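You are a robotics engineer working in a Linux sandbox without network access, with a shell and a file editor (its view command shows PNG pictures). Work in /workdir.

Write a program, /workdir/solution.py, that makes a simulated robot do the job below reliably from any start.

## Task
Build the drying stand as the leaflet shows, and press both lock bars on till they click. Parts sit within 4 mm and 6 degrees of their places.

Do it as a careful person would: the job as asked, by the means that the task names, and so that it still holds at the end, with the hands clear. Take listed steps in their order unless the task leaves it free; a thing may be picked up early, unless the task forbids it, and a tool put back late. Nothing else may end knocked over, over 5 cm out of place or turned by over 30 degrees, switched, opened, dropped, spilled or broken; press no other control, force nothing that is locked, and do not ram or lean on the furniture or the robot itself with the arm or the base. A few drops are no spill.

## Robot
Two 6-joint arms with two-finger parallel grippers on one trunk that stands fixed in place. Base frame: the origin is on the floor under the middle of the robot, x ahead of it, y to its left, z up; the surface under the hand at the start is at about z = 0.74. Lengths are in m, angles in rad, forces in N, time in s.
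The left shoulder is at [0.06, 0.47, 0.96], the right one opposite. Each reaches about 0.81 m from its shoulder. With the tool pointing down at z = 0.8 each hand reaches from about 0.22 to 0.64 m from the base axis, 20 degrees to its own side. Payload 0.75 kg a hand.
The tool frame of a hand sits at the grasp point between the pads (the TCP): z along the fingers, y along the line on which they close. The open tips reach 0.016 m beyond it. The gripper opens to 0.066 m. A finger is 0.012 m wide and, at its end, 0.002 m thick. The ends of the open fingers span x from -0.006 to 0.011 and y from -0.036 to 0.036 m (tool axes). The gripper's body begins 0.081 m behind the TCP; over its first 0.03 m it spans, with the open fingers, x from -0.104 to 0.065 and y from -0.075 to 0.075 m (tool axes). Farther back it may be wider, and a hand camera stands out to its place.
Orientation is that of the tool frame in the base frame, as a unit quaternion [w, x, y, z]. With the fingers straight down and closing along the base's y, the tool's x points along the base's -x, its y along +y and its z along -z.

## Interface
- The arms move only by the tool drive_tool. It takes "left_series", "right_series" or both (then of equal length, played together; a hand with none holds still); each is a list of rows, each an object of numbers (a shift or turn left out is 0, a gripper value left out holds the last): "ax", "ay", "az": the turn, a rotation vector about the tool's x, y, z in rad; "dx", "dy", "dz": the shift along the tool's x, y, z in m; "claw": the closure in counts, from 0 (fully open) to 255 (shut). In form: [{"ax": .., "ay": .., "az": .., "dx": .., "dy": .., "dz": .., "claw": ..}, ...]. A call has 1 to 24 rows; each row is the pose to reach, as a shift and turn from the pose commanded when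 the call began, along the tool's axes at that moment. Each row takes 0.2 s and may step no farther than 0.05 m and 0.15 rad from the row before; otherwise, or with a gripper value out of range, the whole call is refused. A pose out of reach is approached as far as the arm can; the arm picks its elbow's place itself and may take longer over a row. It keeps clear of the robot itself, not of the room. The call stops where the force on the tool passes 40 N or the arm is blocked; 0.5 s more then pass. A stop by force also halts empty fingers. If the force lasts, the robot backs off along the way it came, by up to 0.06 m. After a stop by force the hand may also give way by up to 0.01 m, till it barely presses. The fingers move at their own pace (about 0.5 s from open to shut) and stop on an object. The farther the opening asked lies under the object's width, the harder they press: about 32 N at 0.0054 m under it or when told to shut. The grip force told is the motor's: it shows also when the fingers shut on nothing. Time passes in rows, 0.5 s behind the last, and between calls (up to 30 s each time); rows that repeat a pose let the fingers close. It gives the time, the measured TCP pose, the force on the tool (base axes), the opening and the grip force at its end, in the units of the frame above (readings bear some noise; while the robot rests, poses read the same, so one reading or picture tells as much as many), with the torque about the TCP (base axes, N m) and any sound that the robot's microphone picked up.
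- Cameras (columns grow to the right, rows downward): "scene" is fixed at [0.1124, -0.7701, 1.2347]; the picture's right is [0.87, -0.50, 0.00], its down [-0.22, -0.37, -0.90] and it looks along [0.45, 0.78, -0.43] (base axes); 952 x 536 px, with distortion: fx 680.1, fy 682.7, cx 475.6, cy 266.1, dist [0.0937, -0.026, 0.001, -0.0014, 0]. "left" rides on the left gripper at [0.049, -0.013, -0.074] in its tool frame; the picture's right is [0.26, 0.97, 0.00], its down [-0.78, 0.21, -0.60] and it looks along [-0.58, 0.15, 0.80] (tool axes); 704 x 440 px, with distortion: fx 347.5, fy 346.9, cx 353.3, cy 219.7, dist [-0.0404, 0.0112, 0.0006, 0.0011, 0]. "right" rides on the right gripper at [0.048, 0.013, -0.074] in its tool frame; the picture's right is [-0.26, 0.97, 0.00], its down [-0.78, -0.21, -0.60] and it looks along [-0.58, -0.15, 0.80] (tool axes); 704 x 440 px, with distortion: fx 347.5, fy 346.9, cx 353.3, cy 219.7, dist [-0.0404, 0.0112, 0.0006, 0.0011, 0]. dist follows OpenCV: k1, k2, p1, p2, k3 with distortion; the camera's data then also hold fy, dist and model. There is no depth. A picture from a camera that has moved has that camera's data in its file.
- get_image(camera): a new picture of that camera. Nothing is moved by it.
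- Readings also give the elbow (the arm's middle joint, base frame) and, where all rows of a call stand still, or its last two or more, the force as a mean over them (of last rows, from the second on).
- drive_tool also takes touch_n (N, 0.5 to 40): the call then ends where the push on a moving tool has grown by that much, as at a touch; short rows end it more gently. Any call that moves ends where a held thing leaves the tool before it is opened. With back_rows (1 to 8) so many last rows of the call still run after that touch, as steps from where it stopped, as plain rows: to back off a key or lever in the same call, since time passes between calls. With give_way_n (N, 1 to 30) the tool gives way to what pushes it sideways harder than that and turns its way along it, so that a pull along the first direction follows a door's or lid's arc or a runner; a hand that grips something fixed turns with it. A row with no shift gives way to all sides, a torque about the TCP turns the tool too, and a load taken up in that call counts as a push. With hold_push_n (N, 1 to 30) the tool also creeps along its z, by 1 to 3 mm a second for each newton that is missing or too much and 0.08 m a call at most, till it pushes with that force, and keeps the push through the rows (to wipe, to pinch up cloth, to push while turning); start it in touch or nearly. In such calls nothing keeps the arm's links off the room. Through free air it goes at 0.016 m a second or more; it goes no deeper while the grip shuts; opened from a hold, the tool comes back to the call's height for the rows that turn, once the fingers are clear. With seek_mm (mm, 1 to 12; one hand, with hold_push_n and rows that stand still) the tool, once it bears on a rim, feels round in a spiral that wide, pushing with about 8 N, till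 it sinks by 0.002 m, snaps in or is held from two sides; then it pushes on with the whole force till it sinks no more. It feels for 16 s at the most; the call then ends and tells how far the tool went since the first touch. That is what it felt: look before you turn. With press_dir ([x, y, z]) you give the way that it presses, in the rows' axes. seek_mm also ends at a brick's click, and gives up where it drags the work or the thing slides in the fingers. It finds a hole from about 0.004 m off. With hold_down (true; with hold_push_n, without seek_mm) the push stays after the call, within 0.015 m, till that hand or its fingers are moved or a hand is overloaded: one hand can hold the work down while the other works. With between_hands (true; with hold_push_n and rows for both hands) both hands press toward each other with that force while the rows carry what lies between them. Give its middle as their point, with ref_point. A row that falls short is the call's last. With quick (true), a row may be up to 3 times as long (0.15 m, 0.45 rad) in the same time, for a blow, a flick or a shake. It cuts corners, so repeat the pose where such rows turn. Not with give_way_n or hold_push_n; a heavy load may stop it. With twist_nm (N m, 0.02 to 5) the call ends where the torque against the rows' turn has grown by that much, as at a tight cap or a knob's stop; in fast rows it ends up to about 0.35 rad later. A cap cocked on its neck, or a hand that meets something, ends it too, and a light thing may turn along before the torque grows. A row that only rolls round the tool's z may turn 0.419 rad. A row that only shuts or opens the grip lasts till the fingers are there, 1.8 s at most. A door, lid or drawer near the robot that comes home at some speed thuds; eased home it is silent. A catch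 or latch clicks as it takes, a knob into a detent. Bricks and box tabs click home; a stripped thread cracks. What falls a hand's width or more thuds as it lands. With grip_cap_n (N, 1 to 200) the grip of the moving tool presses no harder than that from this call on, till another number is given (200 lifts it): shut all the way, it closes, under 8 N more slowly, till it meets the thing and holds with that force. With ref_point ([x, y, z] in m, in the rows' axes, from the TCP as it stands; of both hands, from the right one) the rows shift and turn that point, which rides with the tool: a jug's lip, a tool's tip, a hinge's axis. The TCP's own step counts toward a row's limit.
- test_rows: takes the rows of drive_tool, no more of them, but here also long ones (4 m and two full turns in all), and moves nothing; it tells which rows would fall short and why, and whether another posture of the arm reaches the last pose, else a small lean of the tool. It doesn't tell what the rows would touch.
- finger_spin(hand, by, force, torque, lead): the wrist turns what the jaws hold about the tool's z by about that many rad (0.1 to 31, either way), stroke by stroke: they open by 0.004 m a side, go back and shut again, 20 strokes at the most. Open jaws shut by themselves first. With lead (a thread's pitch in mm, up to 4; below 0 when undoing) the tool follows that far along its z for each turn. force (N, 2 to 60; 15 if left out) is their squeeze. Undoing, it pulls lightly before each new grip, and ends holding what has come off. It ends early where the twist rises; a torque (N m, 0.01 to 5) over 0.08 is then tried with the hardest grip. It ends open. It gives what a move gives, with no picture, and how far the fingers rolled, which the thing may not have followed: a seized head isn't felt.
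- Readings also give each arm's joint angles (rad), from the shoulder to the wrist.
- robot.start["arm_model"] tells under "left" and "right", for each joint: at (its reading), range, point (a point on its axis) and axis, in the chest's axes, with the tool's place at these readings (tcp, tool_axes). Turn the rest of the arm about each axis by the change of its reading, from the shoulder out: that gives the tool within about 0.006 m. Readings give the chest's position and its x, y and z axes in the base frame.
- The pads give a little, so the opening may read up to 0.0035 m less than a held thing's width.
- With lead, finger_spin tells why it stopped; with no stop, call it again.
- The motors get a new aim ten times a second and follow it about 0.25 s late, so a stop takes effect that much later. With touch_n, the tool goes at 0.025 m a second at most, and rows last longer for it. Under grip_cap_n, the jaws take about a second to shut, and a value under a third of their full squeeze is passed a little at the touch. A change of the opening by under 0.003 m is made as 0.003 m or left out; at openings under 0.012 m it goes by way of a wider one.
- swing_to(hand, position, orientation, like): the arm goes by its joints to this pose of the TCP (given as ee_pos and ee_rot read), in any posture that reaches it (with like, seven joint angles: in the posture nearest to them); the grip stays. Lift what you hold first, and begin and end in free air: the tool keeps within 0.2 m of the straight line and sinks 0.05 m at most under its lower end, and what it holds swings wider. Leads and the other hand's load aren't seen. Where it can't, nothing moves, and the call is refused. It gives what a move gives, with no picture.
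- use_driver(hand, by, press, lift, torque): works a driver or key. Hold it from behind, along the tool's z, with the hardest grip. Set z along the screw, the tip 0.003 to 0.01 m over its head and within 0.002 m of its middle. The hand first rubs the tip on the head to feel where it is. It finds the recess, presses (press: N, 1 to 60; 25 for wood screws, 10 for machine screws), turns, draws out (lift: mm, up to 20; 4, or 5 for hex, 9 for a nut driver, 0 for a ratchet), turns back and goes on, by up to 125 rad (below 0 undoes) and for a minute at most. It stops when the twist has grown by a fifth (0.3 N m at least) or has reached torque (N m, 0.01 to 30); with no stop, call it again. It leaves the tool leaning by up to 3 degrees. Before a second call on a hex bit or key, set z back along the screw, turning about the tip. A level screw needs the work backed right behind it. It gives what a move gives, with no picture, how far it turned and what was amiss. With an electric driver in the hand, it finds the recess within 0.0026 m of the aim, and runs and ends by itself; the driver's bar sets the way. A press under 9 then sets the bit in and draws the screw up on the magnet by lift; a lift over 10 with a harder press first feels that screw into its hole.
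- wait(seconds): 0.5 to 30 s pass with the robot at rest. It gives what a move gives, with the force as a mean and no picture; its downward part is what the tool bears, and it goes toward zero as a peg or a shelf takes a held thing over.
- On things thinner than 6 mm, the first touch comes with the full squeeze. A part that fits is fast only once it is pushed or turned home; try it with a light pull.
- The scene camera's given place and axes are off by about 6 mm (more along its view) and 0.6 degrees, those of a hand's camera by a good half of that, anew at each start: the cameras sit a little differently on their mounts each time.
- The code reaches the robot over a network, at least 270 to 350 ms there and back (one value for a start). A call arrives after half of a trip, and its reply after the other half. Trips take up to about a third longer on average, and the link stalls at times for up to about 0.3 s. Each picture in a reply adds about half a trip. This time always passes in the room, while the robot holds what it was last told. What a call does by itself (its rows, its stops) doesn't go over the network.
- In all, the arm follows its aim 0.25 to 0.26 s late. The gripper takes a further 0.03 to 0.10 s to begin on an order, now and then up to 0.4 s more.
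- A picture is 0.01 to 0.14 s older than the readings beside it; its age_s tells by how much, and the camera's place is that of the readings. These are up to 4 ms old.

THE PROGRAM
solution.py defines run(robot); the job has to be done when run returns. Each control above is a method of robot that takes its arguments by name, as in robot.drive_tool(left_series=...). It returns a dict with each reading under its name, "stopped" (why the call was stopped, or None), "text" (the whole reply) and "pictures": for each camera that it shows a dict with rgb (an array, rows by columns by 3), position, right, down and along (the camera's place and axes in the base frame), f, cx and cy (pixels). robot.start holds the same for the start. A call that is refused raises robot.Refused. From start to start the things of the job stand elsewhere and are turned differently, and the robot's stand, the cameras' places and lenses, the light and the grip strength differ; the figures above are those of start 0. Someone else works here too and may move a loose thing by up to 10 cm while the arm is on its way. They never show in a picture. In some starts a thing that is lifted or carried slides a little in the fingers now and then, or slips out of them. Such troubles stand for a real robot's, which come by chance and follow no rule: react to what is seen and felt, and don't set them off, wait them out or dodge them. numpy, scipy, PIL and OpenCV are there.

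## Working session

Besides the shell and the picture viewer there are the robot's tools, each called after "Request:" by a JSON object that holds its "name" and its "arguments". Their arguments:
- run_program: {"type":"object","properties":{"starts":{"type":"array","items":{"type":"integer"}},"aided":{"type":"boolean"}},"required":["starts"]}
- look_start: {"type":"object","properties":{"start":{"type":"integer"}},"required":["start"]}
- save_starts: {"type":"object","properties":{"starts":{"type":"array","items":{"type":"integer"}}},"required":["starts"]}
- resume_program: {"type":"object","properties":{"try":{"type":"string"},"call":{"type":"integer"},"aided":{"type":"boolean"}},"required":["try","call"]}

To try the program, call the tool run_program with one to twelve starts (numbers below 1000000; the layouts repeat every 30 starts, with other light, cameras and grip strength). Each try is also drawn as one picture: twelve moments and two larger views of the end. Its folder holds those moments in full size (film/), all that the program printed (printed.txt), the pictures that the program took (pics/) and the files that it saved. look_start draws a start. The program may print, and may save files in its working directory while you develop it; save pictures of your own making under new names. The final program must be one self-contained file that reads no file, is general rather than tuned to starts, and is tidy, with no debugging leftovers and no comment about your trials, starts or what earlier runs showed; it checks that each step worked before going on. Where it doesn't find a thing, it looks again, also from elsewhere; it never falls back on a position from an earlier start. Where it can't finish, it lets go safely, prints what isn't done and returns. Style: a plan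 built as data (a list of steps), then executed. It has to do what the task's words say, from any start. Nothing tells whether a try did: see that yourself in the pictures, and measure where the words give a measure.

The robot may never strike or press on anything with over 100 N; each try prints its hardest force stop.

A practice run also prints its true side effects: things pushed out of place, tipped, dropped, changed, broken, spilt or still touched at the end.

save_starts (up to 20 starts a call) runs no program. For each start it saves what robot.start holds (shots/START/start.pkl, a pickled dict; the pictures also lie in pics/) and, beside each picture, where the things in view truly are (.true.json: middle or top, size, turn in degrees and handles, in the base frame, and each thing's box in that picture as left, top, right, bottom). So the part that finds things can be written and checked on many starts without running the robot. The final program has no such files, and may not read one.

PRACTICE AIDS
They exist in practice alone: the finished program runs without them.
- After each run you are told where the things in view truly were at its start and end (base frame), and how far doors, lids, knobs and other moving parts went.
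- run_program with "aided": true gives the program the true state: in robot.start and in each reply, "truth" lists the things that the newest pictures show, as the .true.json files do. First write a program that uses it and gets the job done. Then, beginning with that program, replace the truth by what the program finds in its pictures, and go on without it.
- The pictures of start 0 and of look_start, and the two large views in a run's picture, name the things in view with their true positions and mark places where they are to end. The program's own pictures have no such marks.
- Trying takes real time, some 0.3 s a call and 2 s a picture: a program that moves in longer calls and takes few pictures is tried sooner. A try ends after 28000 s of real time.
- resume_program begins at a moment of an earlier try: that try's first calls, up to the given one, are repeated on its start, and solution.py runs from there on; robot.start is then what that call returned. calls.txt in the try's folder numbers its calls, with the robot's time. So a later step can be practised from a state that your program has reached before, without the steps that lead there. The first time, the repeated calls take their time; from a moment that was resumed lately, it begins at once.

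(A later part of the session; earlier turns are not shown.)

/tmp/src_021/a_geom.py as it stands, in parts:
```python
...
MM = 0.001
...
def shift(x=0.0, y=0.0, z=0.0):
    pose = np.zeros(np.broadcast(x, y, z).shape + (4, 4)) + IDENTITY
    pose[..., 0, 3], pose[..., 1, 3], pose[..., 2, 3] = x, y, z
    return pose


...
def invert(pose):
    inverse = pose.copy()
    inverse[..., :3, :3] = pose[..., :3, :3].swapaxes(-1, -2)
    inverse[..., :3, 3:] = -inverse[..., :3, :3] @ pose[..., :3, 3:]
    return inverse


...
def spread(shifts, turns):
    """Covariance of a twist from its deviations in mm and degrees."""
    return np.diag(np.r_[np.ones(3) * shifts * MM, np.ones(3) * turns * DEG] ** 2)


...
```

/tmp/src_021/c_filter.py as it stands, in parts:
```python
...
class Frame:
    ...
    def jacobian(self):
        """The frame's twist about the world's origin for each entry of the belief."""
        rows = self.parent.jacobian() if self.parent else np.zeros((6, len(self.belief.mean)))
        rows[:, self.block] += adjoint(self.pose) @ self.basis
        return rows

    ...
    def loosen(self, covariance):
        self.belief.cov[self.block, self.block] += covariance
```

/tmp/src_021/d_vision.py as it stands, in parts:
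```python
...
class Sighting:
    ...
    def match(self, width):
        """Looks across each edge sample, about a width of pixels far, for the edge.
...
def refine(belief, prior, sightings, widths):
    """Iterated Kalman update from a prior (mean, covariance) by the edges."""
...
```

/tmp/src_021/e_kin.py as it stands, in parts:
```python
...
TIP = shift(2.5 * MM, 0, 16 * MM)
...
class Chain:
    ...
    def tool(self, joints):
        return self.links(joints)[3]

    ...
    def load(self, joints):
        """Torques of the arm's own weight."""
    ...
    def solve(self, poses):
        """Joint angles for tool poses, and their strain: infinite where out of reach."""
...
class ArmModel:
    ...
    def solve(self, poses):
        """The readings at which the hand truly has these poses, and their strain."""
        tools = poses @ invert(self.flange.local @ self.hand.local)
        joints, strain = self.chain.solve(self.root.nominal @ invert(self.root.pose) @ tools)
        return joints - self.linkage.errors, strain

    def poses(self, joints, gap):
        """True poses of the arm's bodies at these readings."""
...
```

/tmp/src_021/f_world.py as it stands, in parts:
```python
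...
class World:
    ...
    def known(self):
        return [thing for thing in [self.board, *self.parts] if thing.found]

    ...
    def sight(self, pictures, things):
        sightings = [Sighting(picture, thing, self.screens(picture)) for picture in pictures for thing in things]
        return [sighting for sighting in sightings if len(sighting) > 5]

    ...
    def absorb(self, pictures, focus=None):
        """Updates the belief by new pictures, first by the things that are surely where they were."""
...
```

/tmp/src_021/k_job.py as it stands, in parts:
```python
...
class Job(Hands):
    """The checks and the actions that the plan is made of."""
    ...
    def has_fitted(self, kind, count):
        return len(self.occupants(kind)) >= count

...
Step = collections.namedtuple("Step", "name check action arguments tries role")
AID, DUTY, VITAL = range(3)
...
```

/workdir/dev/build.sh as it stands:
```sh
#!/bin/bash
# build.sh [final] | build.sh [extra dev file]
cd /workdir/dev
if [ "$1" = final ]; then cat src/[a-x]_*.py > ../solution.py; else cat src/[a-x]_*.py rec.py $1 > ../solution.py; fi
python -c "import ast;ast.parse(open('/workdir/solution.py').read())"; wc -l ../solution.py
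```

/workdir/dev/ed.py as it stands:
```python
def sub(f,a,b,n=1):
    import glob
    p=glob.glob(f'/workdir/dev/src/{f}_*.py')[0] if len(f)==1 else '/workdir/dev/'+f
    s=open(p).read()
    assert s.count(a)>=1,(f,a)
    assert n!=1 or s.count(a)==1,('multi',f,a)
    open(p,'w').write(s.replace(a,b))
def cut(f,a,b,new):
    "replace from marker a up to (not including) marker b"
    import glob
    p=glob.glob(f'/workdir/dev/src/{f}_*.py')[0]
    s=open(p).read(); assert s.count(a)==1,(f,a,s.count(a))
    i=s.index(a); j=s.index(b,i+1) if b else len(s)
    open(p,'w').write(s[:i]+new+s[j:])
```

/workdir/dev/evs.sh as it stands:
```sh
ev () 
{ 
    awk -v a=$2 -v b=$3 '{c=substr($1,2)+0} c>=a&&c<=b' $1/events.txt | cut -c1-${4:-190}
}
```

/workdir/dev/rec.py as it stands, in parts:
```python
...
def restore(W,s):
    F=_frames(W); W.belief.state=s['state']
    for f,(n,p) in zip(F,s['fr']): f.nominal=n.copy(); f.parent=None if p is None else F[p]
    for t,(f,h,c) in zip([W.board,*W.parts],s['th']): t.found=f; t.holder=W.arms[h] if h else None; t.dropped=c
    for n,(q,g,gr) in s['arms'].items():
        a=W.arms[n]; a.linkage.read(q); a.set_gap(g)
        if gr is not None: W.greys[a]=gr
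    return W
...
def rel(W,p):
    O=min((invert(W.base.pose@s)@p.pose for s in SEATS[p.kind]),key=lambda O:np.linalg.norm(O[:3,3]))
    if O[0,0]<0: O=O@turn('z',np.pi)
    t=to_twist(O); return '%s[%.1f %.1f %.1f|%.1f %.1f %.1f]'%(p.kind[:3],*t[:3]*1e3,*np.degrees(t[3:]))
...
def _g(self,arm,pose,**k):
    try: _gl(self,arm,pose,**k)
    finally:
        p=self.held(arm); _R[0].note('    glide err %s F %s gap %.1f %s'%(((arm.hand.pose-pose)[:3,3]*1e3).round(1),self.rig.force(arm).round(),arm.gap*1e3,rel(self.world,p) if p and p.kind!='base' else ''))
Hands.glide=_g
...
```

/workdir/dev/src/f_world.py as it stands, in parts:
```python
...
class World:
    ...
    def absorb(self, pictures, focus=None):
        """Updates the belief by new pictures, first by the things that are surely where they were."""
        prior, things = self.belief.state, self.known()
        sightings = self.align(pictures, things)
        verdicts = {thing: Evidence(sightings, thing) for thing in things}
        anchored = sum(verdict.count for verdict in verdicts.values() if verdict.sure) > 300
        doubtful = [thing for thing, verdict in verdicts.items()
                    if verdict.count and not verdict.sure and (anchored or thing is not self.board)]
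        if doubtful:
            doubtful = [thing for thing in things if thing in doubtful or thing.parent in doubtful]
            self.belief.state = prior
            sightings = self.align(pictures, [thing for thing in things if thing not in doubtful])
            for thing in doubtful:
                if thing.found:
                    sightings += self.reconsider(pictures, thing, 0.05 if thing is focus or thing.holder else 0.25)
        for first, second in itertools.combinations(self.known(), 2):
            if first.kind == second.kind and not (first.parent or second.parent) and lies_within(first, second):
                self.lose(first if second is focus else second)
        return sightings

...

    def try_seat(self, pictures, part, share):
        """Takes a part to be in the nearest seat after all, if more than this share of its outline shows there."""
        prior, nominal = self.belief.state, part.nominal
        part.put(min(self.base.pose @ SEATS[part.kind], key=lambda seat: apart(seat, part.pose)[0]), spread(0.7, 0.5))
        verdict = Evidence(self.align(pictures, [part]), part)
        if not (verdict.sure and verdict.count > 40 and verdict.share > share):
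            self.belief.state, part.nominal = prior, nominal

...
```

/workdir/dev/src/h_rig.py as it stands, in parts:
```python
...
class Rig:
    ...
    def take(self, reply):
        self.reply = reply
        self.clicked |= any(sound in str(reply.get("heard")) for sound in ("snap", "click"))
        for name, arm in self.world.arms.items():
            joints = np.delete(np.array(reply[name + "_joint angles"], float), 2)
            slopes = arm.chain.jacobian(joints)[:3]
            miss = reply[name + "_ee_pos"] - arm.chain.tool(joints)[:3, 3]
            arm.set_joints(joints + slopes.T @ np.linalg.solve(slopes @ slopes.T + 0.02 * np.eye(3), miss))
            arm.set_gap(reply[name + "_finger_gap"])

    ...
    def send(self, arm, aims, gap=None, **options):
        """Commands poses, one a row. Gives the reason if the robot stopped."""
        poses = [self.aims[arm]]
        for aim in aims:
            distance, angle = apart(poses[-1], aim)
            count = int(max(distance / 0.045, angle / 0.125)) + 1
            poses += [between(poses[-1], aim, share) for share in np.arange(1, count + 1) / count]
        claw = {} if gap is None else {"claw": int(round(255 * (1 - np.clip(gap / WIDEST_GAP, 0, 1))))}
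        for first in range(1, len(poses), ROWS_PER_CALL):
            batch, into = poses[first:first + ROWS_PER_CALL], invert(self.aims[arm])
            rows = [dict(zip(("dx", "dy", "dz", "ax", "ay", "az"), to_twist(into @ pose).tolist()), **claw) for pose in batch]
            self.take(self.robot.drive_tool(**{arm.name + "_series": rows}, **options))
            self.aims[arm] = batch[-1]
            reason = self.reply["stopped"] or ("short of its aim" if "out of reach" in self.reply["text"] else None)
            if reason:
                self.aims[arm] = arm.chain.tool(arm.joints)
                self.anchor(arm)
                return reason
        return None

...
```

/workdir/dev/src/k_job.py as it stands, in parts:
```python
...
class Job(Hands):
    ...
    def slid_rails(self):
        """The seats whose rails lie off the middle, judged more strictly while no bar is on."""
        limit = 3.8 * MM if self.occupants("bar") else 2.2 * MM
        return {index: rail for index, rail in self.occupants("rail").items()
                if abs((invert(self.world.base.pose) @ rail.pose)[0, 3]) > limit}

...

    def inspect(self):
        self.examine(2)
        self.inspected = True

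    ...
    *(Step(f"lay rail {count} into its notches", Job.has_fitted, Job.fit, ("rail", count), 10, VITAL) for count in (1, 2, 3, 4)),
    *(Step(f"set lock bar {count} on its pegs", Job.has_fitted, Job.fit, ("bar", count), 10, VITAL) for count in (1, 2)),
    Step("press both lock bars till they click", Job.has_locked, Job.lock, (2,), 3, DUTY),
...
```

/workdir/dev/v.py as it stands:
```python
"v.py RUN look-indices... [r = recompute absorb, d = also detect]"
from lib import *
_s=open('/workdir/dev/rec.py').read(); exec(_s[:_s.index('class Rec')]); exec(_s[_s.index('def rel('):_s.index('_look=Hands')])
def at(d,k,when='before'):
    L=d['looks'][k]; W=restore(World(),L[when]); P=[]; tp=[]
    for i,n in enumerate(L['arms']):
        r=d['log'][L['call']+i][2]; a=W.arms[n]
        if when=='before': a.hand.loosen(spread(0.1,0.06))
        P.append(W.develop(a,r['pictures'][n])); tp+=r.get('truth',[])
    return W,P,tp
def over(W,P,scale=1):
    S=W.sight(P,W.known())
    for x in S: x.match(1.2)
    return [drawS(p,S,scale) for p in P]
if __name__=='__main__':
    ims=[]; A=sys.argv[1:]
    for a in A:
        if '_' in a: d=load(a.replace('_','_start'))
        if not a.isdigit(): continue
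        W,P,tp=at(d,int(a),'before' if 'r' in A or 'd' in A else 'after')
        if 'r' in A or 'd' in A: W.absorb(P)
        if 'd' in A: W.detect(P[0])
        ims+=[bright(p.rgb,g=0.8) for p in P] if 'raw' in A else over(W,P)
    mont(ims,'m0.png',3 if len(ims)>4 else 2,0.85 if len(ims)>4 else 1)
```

View /workdir/runs/021_start156/film.png

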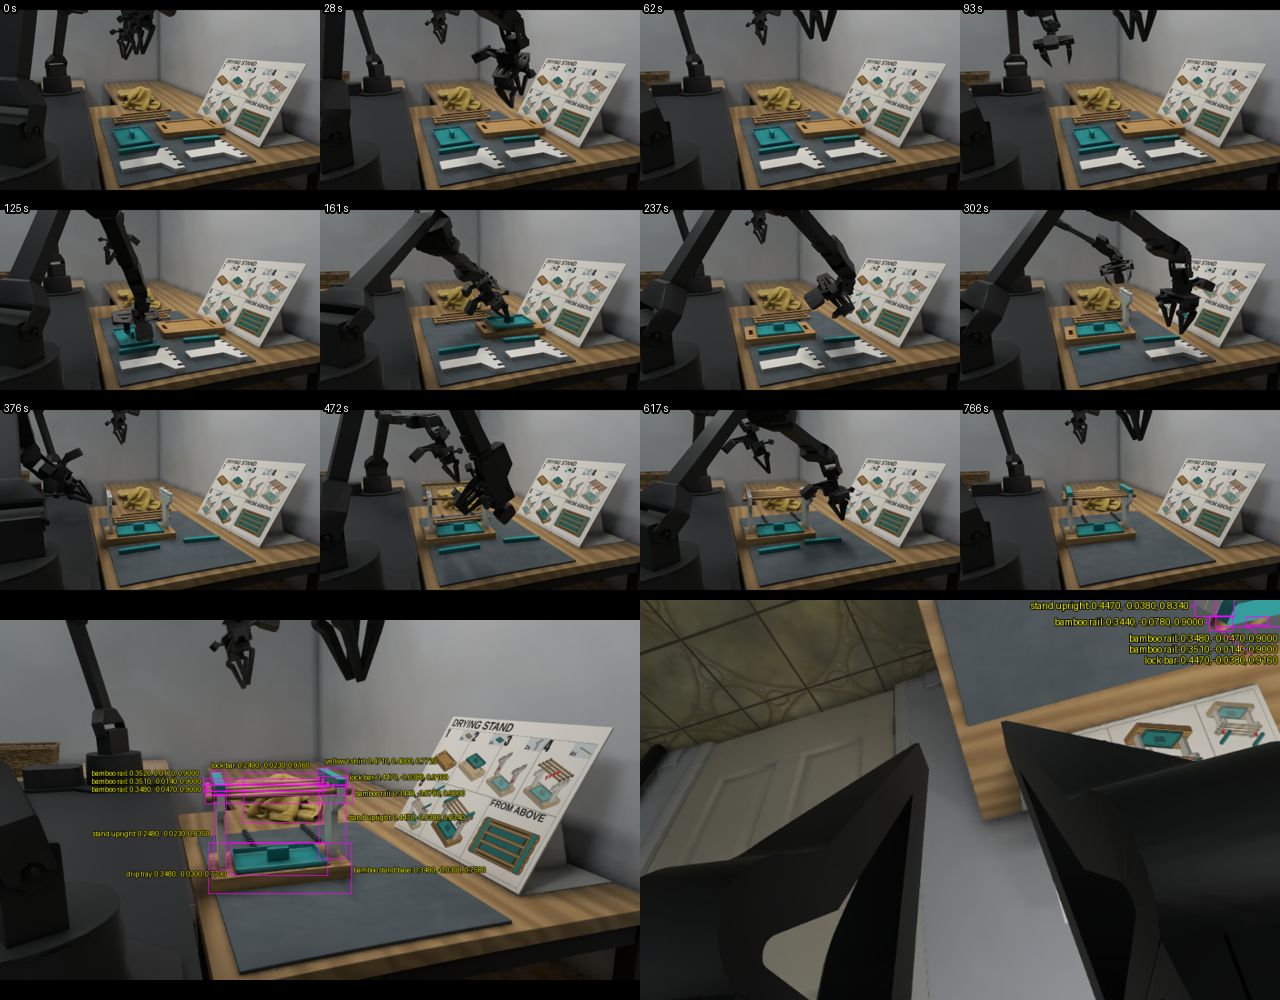

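```bash
cd /workdir/dev; . ./evs.sh; ev ../runs/021_start151 330 376 170; cat > /tmp/t2.py <<'E'
from v import *
run,c0,c1,L=sys.argv[1],*map(int,sys.argv[2:5]); arm=sys.argv[5]
d=load(run.replace('_','_start')); W=restore(World(),d['looks'][L]['after']); a=W.arms[arm]; B=invert(W.base.pose)
for c in range(c0,c1):
    n,kw,r=d['log'][c]
    if n!='drive_tool' or arm+'_series' not in kw: continue
    q=np.delete(np.array(r[arm+'_joint angles'],float),2); J=a.chain.jacobian(q)[:3]; q=q+J.T@np.linalg.solve(J@J.T+0.02*np.eye(3),r[arm+'_ee_pos']-a.chain.tool(q)[:3,3])
    H=B@a.poses(q,0)[2]@TIP
    print(c,len(kw[arm+'_series']),(H[:3,3]*1e3).round(1),H[:3,2].round(2),'gap %.1f'%(r[arm+'_finger_gap']*1e3),'F',(B[:3,:3]@r[arm+'_force']).round())
E
python - 021_151 332 376 76 right < /tmp/t2.py
```

```text
c331 L72 t778   look l+r 0.4s rai9:0.62/254 rai[0.4 -1.0 19.8|-0.1 0.5 0.0]
c332 L73 t781     glide err [1.9 0.6 2.7] F [-3.  2. -2.] gap 8.7 rai[-0.3 2.0 19.2|0.1 -0.0 -0.1]
c333 L73 t782     glide err [ 0.8  2.4 -1.5] F [-4.  4. -2.] gap 8.7 rai[-2.3 1.1 14.9|-0.1 0.4 -0.1]
c334 L73 t784     glide err [-0.5  0.9 -1.1] F [-2.  3. -3.] gap 8.7 rai[-1.0 -0.4 15.3|-0.1 0.3 -0.1]
c335 L73 t785     glide err [-1.5 -0.4  0.4] F [-0.  1. -1.] gap 8.7 rai[0.1 -1.5 16.8|0.1 0.4 -0.2]
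c336 L73 t787     glide err [-0.2 -1.3  0.5] F [ 3. -4. -0.] gap 8.7 rai[1.3 -0.3 8.5|0.0 -0.0 -0.0]
c338 L73 t787   look l+r 0.5s rai9:0.69/232 rai[2.2 -0.3 8.6|0.0 -0.0 0.0]
c339 L74 t790     glide err [-1.3 -1.6 -1.2] F [-2.  3.  4.] gap 8.7 rai[1.3 -1.5 -1.2|0.1 0.1 -0.1]
c339 L74 t790 open_fingers left 0.02
c341 L74 t793 back_off left
c342 L74 t796     glide err [ 0.3 -0.5 -0.5] F [ 3. -2. -1.] gap 19.8 
c344 L74 t796   look l+r 0.5s  
c344 L75 t796 slide right rail#9 cost 0.4 lean 34 roll 10
c344 L75 t796 grasp right rail#9 cost 0.4 lean 34 roll 10
c348 L75 t812   look r 0.4s  
c349 L76 t816     glide err [-0.9 -0.2 -1.3] F [ 0.  1. -2.] gap 20.1 
c350 L76 t816   look r 0.3s  
c351 L77 t819     glide err [-0.9 -0.2 -0.2] F [4. 2. 1.] gap 20.1 
c352 L77 t820     glide err [-0.2 -1.   0.4] F [-1. -0. -0.] gap 14.1 
c354 L77 t824     glide err [-0.2  0.3  1.1] F [-7. -4. -2.] gap 8.4 rai[-0.3 0.3 1.4|0.5 -0.0 0.0]
c355 L77 t825     glide err [ 0.3  0.4 -1. ] F [ 6.  5. -0.] gap 8.4 rai[-0.4 0.8 -0.6|0.6 0.0 0.2]
c355 L77 t825 open_fingers right 0.02
c357 L77 t828 back_off right
c358 L77 t831     glide err [ 2.5 -0.6 -0.6] F [7. 3. 1.] gap 20.5 
c358 L77 t831 examine 1
c361 L77 t839   look r 0.4s  
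c361 L78 t839 slide right rail#9 cost 0.4 lean 34 roll 11
c361 L78 t839 grasp right rail#9 cost 0.4 lean 34 roll 11
c363 L78 t843   look r 0.4s  
c364 L79 t846     glide err [-1.4  1.2  0.4] F [-2. -2. -1.] gap 20.1 
c365 L79 t846   look r 0.3s  
c366 L80 t849     glide err [-0.2 -0.9 -0.2] F [6. 4. 0.] gap 20.1 
c367 L80 t851     glide err [-1.2  0.2  0.4] F [-3. -1. -2.] gap 14.1 
c369 L80 t854     glide err [-0.5 -0.2 -0.8] F [-2. -0.  1.] gap 8.4 rai[0.2 -1.1 -0.4|0.3 0.1 0.4]
c369 L80 t854 open_fingers right 0.02
c371 L80 t857 back_off right
c372 L80 t860     glide err [ 1.9  1.1 -2.1] F [8. 5. 2.] gap 20.5 
c372 L80 t860 examine 1
c374 L80 t863   look r 0.3s  
c374 L81 t863 grasp left bar#5 cost 1.6 lean -28 roll 1
345 24 [ 223.  -103.7  150.8] [ 0.5   0.65 -0.57] gap 66.1 F [-2.  0. -5.]
346 24 [  80.8 -141.1  153.2] [-0.29  0.11 -0.95] gap 66.1 F [-1.  1. -5.]
347 11 [ 46.9 -57.9 207. ] [-0.57  0.14 -0.81] gap 66.1 F [-1.  3.  0.]
349 9 [ 17.1 -51.  168.4] [-0.57  0.14 -0.81] gap 20.1 F [-1.  1. -2.]
351 6 [  7.1 -48.7 156.1] [-0.58  0.14 -0.81] gap 20.1 F [-2.  5.  1.]
352 3 [  5.2 -47.2 152.7] [-0.57  0.15 -0.81] gap 14.1 F [ 0. -1. -0.]
353 2 [  4.6 -47.3 153. ] [-0.58  0.15 -0.8 ] gap 8.4 F [-1.  2.  0.]
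354 5 [  0.1 -47.4 155.1] [-0.58  0.15 -0.8 ] gap 8.4 F [ 3. -7. -2.]
355 3 [ -0.  -46.9 153. ] [-0.58  0.15 -0.8 ] gap 8.4 F [-4.  7. -1.]
356 3 [  0.2 -47.3 153. ] [-0.58  0.15 -0.8 ] gap 8.4 F [ 0. -3. -2.]
357 2 [  0.2 -47.2 153.2] [-0.58  0.15 -0.8 ] gap 20.5 F [-0.  0. -1.]
358 9 [ 41.7 -55.  208.8] [-0.58  0.15 -0.8 ] gap 20.5 F [-2.  7.  1.]
360 8 [ 85.8 -25.7 235.3] [-0.88  0.3  -0.36] gap 65.7 F [-0.  6. -1.]
362 9 [ 36.  -59.  205.3] [-0.56  0.14 -0.81] gap 65.7 F [ 3. -4. -4.]
364 8 [  5.3 -52.  170. ] [-0.58  0.14 -0.8 ] gap 20.1 F [ 2. -3. -1.]
366 6 [ -1.9 -48.5 155.8] [-0.58  0.14 -0.8 ] gap 20.1 F [-3.  6.  0.]
367 3 [ -6.  -48.4 152.4] [-0.58  0.15 -0.8 ] gap 14.1 F [ 0. -3. -2.]
368 2 [ -5.6 -48.2 152.6] [-0.58  0.15 -0.8 ] gap 8.4 F [ 1. -1. -0.]
369 6 [  0.9 -48.8 152.8] [-0.58  0.14 -0.81] gap 8.4 F [ 0. -2.  1.]
370 3 [  0.9 -48.8 153. ] [-0.58  0.14 -0.8 ] gap 8.4 F [-1.  2.  1.]
371 2 [  0.8 -49.3 153.1] [-0.58  0.14 -0.81] gap 20.5 F [-0. -2. -0.]
372 9 [ 40.3 -57.  207.4] [-0.58  0.14 -0.81] gap 20.5 F [-4.  8.  2.]
373 9 [ 86.1 -25.7 237. ] [-0.88  0.3  -0.36] gap 66.1 F [-0.  2.  0.]
375 22 [ 251.8 -183.   330.1] [-0.07  0.26 -0.96] gap 66.1 F [-0. -2. -4.]
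```

```bash
cd /workdir/dev; python v.py 021_151 74 75 76 77 78
```

```text
(no output)
```

View /workdir/dev/m0.png

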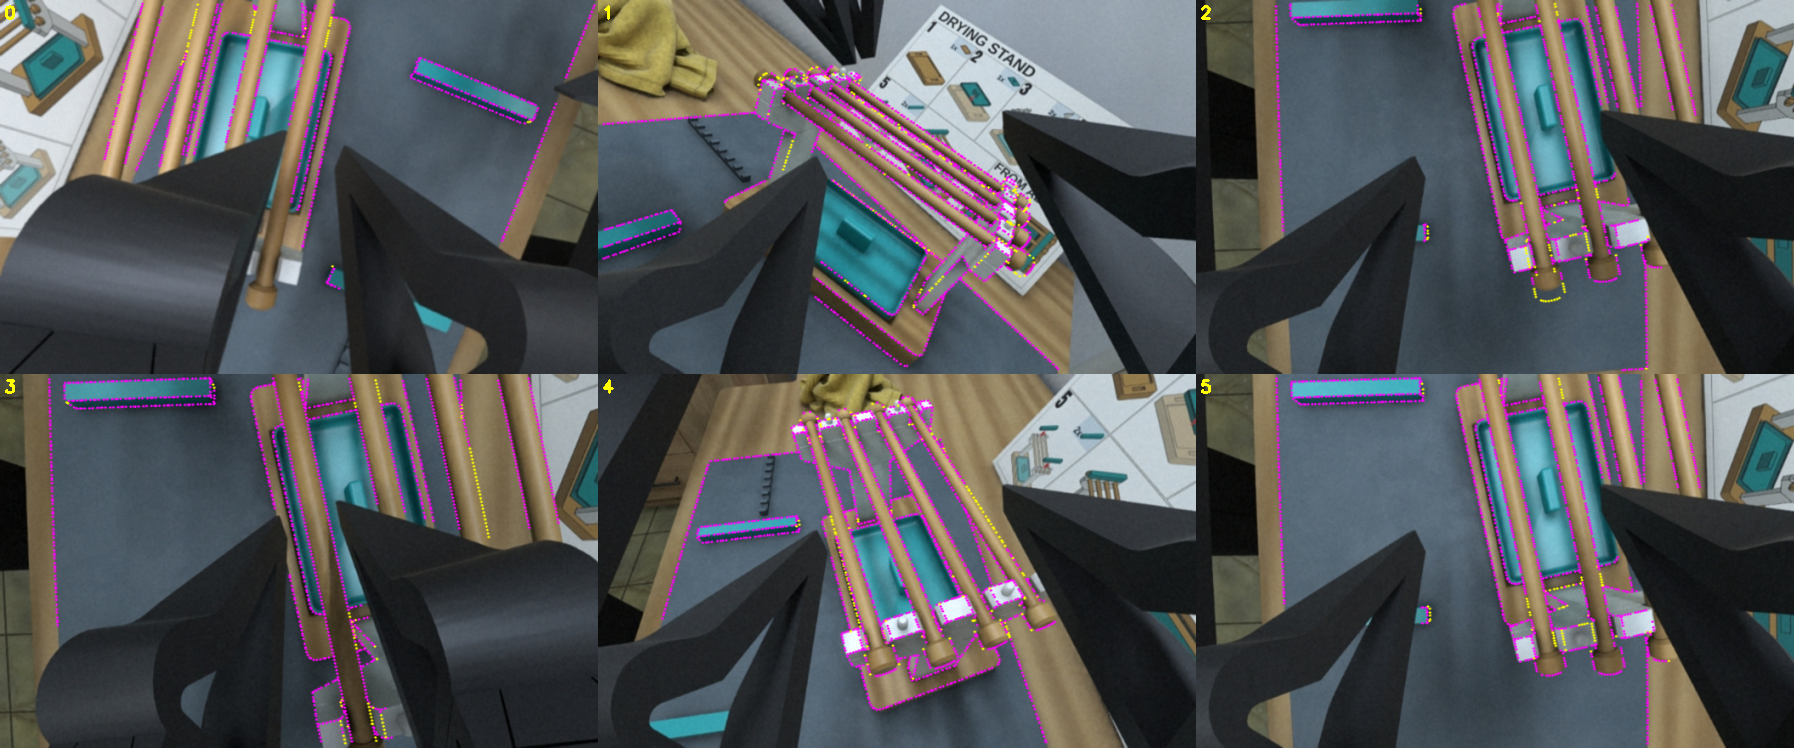

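```bash
cd /workdir/dev; cat > ends.py <<'E'
from v import *
import multiprocessing as mp
OFF=np.arange(-10,10.1,1.0)
def job(nm):
    d=load(nm); out=[]; n=0
    for L in range(len(d['looks'])):
        W=restore(World(),d['looks'][L]['after'])
        if not any(p.kind=='rail' and p.parent for p in W.parts): continue
        W,P,_=at(d,L,'after')
        for i,p in enumerate(W.parts):
            if p.kind!='rail' or not p.parent or not p.found: continue
            S=W.sight(P,[p]); tips=[np.abs(s.tangents[:,0])<0.5 for s in S]; cnt=sum(t.sum() for t in tips)
            if cnt<5: continue
            n+=1; nom=p.nominal; sc=[]
            for o in OFF:
                p.nominal=nom@shift(o*MM)
                for s in S: s.match(1.2)
                sc.append(sum(s.found[t].sum() for s,t in zip(S,tips))/cnt)
            p.nominal=nom; sc=np.array(sc); b=sc.argmax(); O=invert(W.base.pose)@p.pose
            if abs(OFF[b])>=2.5 and sc[b]>sc[9:12].max()+0.15:
                out.append('%s L%d r%d%s n%d x%.1f -> %.1f  s0 %.2f best %.2f'%(nm,L,i,'H' if p.holder else '',cnt,O[0,3]*1e3,O[0,3]*1e3+OFF[b]*O[0,0],sc[9:12].max(),sc[b]))
    return out,n
if __name__=='__main__':
    runs=[os.path.basename(x) for r in sys.argv[1:] for x in sorted(glob.glob(f'../runs/{r}_*'))]
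    R=mp.Pool(6).map(job,runs); print('\n'.join(x for o,n in R for x in o)); print(sum(n for o,n in R))
E
nproc; time python ends.py 020 021
```

```text
2
020_start122 L49 r9 n8 x-1.6 -> -11.6  s0 0.37 best 0.61
020_start122 L55 r7 n5 x-2.8 -> 3.2  s0 0.57 best 0.77
020_start122 L57 r9 n6 x-1.7 -> -11.7  s0 0.50 best 0.74
020_start122 L58 r7 n8 x-3.1 -> 2.9  s0 0.01 best 0.85
020_start124 L50 r8 n16 x-1.3 -> -6.3  s0 0.44 best 0.60
020_start124 L61 r6 n9 x0.0 -> -4.0  s0 0.48 best 0.83
020_start128 L72 r9 n9 x-1.0 -> 6.0  s0 0.64 best 0.85
020_start130 L80 r6 n9 x-1.3 -> 7.7  s0 0.68 best 0.88
020_start130 L80 r9 n9 x-0.3 -> 7.7  s0 0.55 best 0.88
020_start131 L66 r7 n5 x-0.3 -> -8.3  s0 0.50 best 0.81
020_start133 L51 r8 n12 x-1.8 -> -10.8  s0 0.13 best 0.42
020_start133 L83 r7 n9 x-2.0 -> 1.0  s0 0.22 best 0.59
020_start133 L83 r8 n7 x-1.7 -> 1.3  s0 0.18 best 0.81
020_start133 L84 r8 n5 x-1.7 -> 1.3  s0 0.33 best 0.76
020_start133 L85 r7 n10 x-1.9 -> 2.1  s0 0.07 best 0.45
020_start134 L57 r6 n5 x-0.4 -> -10.4  s0 0.50 best 0.69
021_start151 L65 r7 n16 x1.6 -> -1.4  s0 0.46 best 0.67
021_start151 L67 r7 n9 x1.5 -> -1.5  s0 0.42 best 0.72
021_start151 L74 r9 n15 x4.4 -> -1.6  s0 0.43 best 0.73
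021_start151 L75 r9 n8 x4.4 -> -1.6  s0 0.02 best 0.88
021_start152 L52 r9 n11 x-1.6 -> -11.6  s0 0.46 best 0.66
021_start152 L53 r9 n9 x-1.6 -> -11.6  s0 0.70 best 0.87
021_start153 L45 r6 n12 x-1.7 -> -7.7  s0 0.45 best 0.65
021_start154 L45 r7H n13 x-0.7 -> -3.7  s0 0.51 best 0.67
021_start156 L57 r7 n11 x-1.4 -> -6.4  s0 0.46 best 0.61
021_start156 L60 r7 n9 x-1.3 -> -4.3  s0 0.49 best 0.74
021_start156 L61 r7 n9 x-1.2 -> -4.2  s0 0.49 best 0.76
021_start160 L55 r6 n11 x-0.6 -> -8.6  s0 0.57 best 0.74
021_start161 L59 r6 n5 x0.8 -> -8.2  s0 0.49 best 0.72
1553
real	1m32.664s
user	2m58.945s
sys	0m3.484s
```

```bash
cd /workdir/dev; python - <<'E'
from ed import *
sub('f','''        for first, second in itertools.combinations(self.known(), 2):
''','''        for rail in [thing for thing in self.known() if thing.kind == "rail" and thing.parent]:
            self.find_ends(pictures, rail)
        for first, second in itertools.combinations(self.known(), 2):
''')
sub('f','''    def try_seat(self''','''    def find_ends(self, pictures, rail):
        """Shifts a rail along itself, where its ends show far better that way."""
        sightings, nominal, offsets = self.sight(pictures, [rail]), rail.nominal, np.arange(-8, 9) * MM
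        tips = np.concatenate([[], *(np.abs(sighting.tangents[:, 0]) for sighting in sightings)]) < 0.5
        if tips.sum() < 6:
            return
        shares = []
        for offset in offsets:
            rail.nominal = nominal @ shift(offset)
            for sighting in sightings:
                sighting.match(1.2)
            shares.append(np.concatenate([sighting.found for sighting in sightings])[tips].mean())
        rail.nominal = nominal
        if max(shares) > np.compress(np.abs(offsets) < 1.5 * MM, shares).max() + 0.45:
            rail.nominal = nominal @ shift(offsets[np.argmax(shares)])
            rail.loosen(spread(np.array([2, 0, 0]), 0))
            refine(self.belief, self.belief.state, sightings, (1.2,))

    def try_seat(self''')
sub('k','limit = 3.8 * MM if','limit = 3.0 * MM if')
sub('k','''    def inspect(self):''','''    def were_rails_inspected(self):
        return self.inspected or self.has_fitted("bar", 1)

    def inspect(self):''')
sub('k','''    *(Step(f"set lock bar''','''    Step("look the rails over", Job.were_rails_inspected, Job.inspect, (), 3, AID),
    *(Step(f"set lock bar''')
E
./build.sh; cat > /tmp/t.py <<'E'
from v import *
for run,L in [('021_151',75),('020_122',58),('020_133',83),('021_152',52)]:
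    d=load(run.replace('_','_start'))
    W,P,_=at(d,L,'before'); t=time.time(); W.absorb(P)
    print(run,L,time.time()-t,[rel(W,p)+('' if p.found else 'LOST') for p in W.parts if p.parent is W.base and p.kind=='rail'])
E
python - < /tmp/t.py
```

```text
2483 ../solution.py
021_151 75 0.9923136234283447 ['rai[0.7 0.8 -0.8|0.1 -0.0 0.0]', 'rai[1.0 -0.3 -0.5|-0.0 -0.0 -0.2]', 'rai[1.1 0.2 -0.7|0.4 0.0 0.2]', 'rai[-1.4 0.8 -0.8|0.2 0.0 0.1]']
020_122 58 0.48022937774658203 ['rai[1.7 -0.4 -0.9|0.2 0.1 -0.2]', 'rai[3.2 -0.1 -0.9|-0.3 -0.0 -0.1]', 'rai[-0.0 -0.3 -0.8|-0.2 -0.0 -0.2]', 'rai[-1.5 0.0 -0.7|0.2 0.0 -0.3]']
020_133 83 2.227661609649658 ['rai[-0.3 0.7 -0.3|-0.2 0.1 -0.0]', 'rai[-2.0 0.8 -0.5|-0.0 0.3 -0.1]', 'rai[1.2 0.6 -0.1|-0.4 0.2 0.0]', 'rai[-1.8 0.1 -0.2|-1.0 0.2 -0.0]']
021_152 52 0.7113583087921143 ['rai[0.1 0.2 -0.2|0.1 0.2 0.3]', 'rai[-1.6 0.9 -0.4|0.3 -0.0 -0.0]']
```

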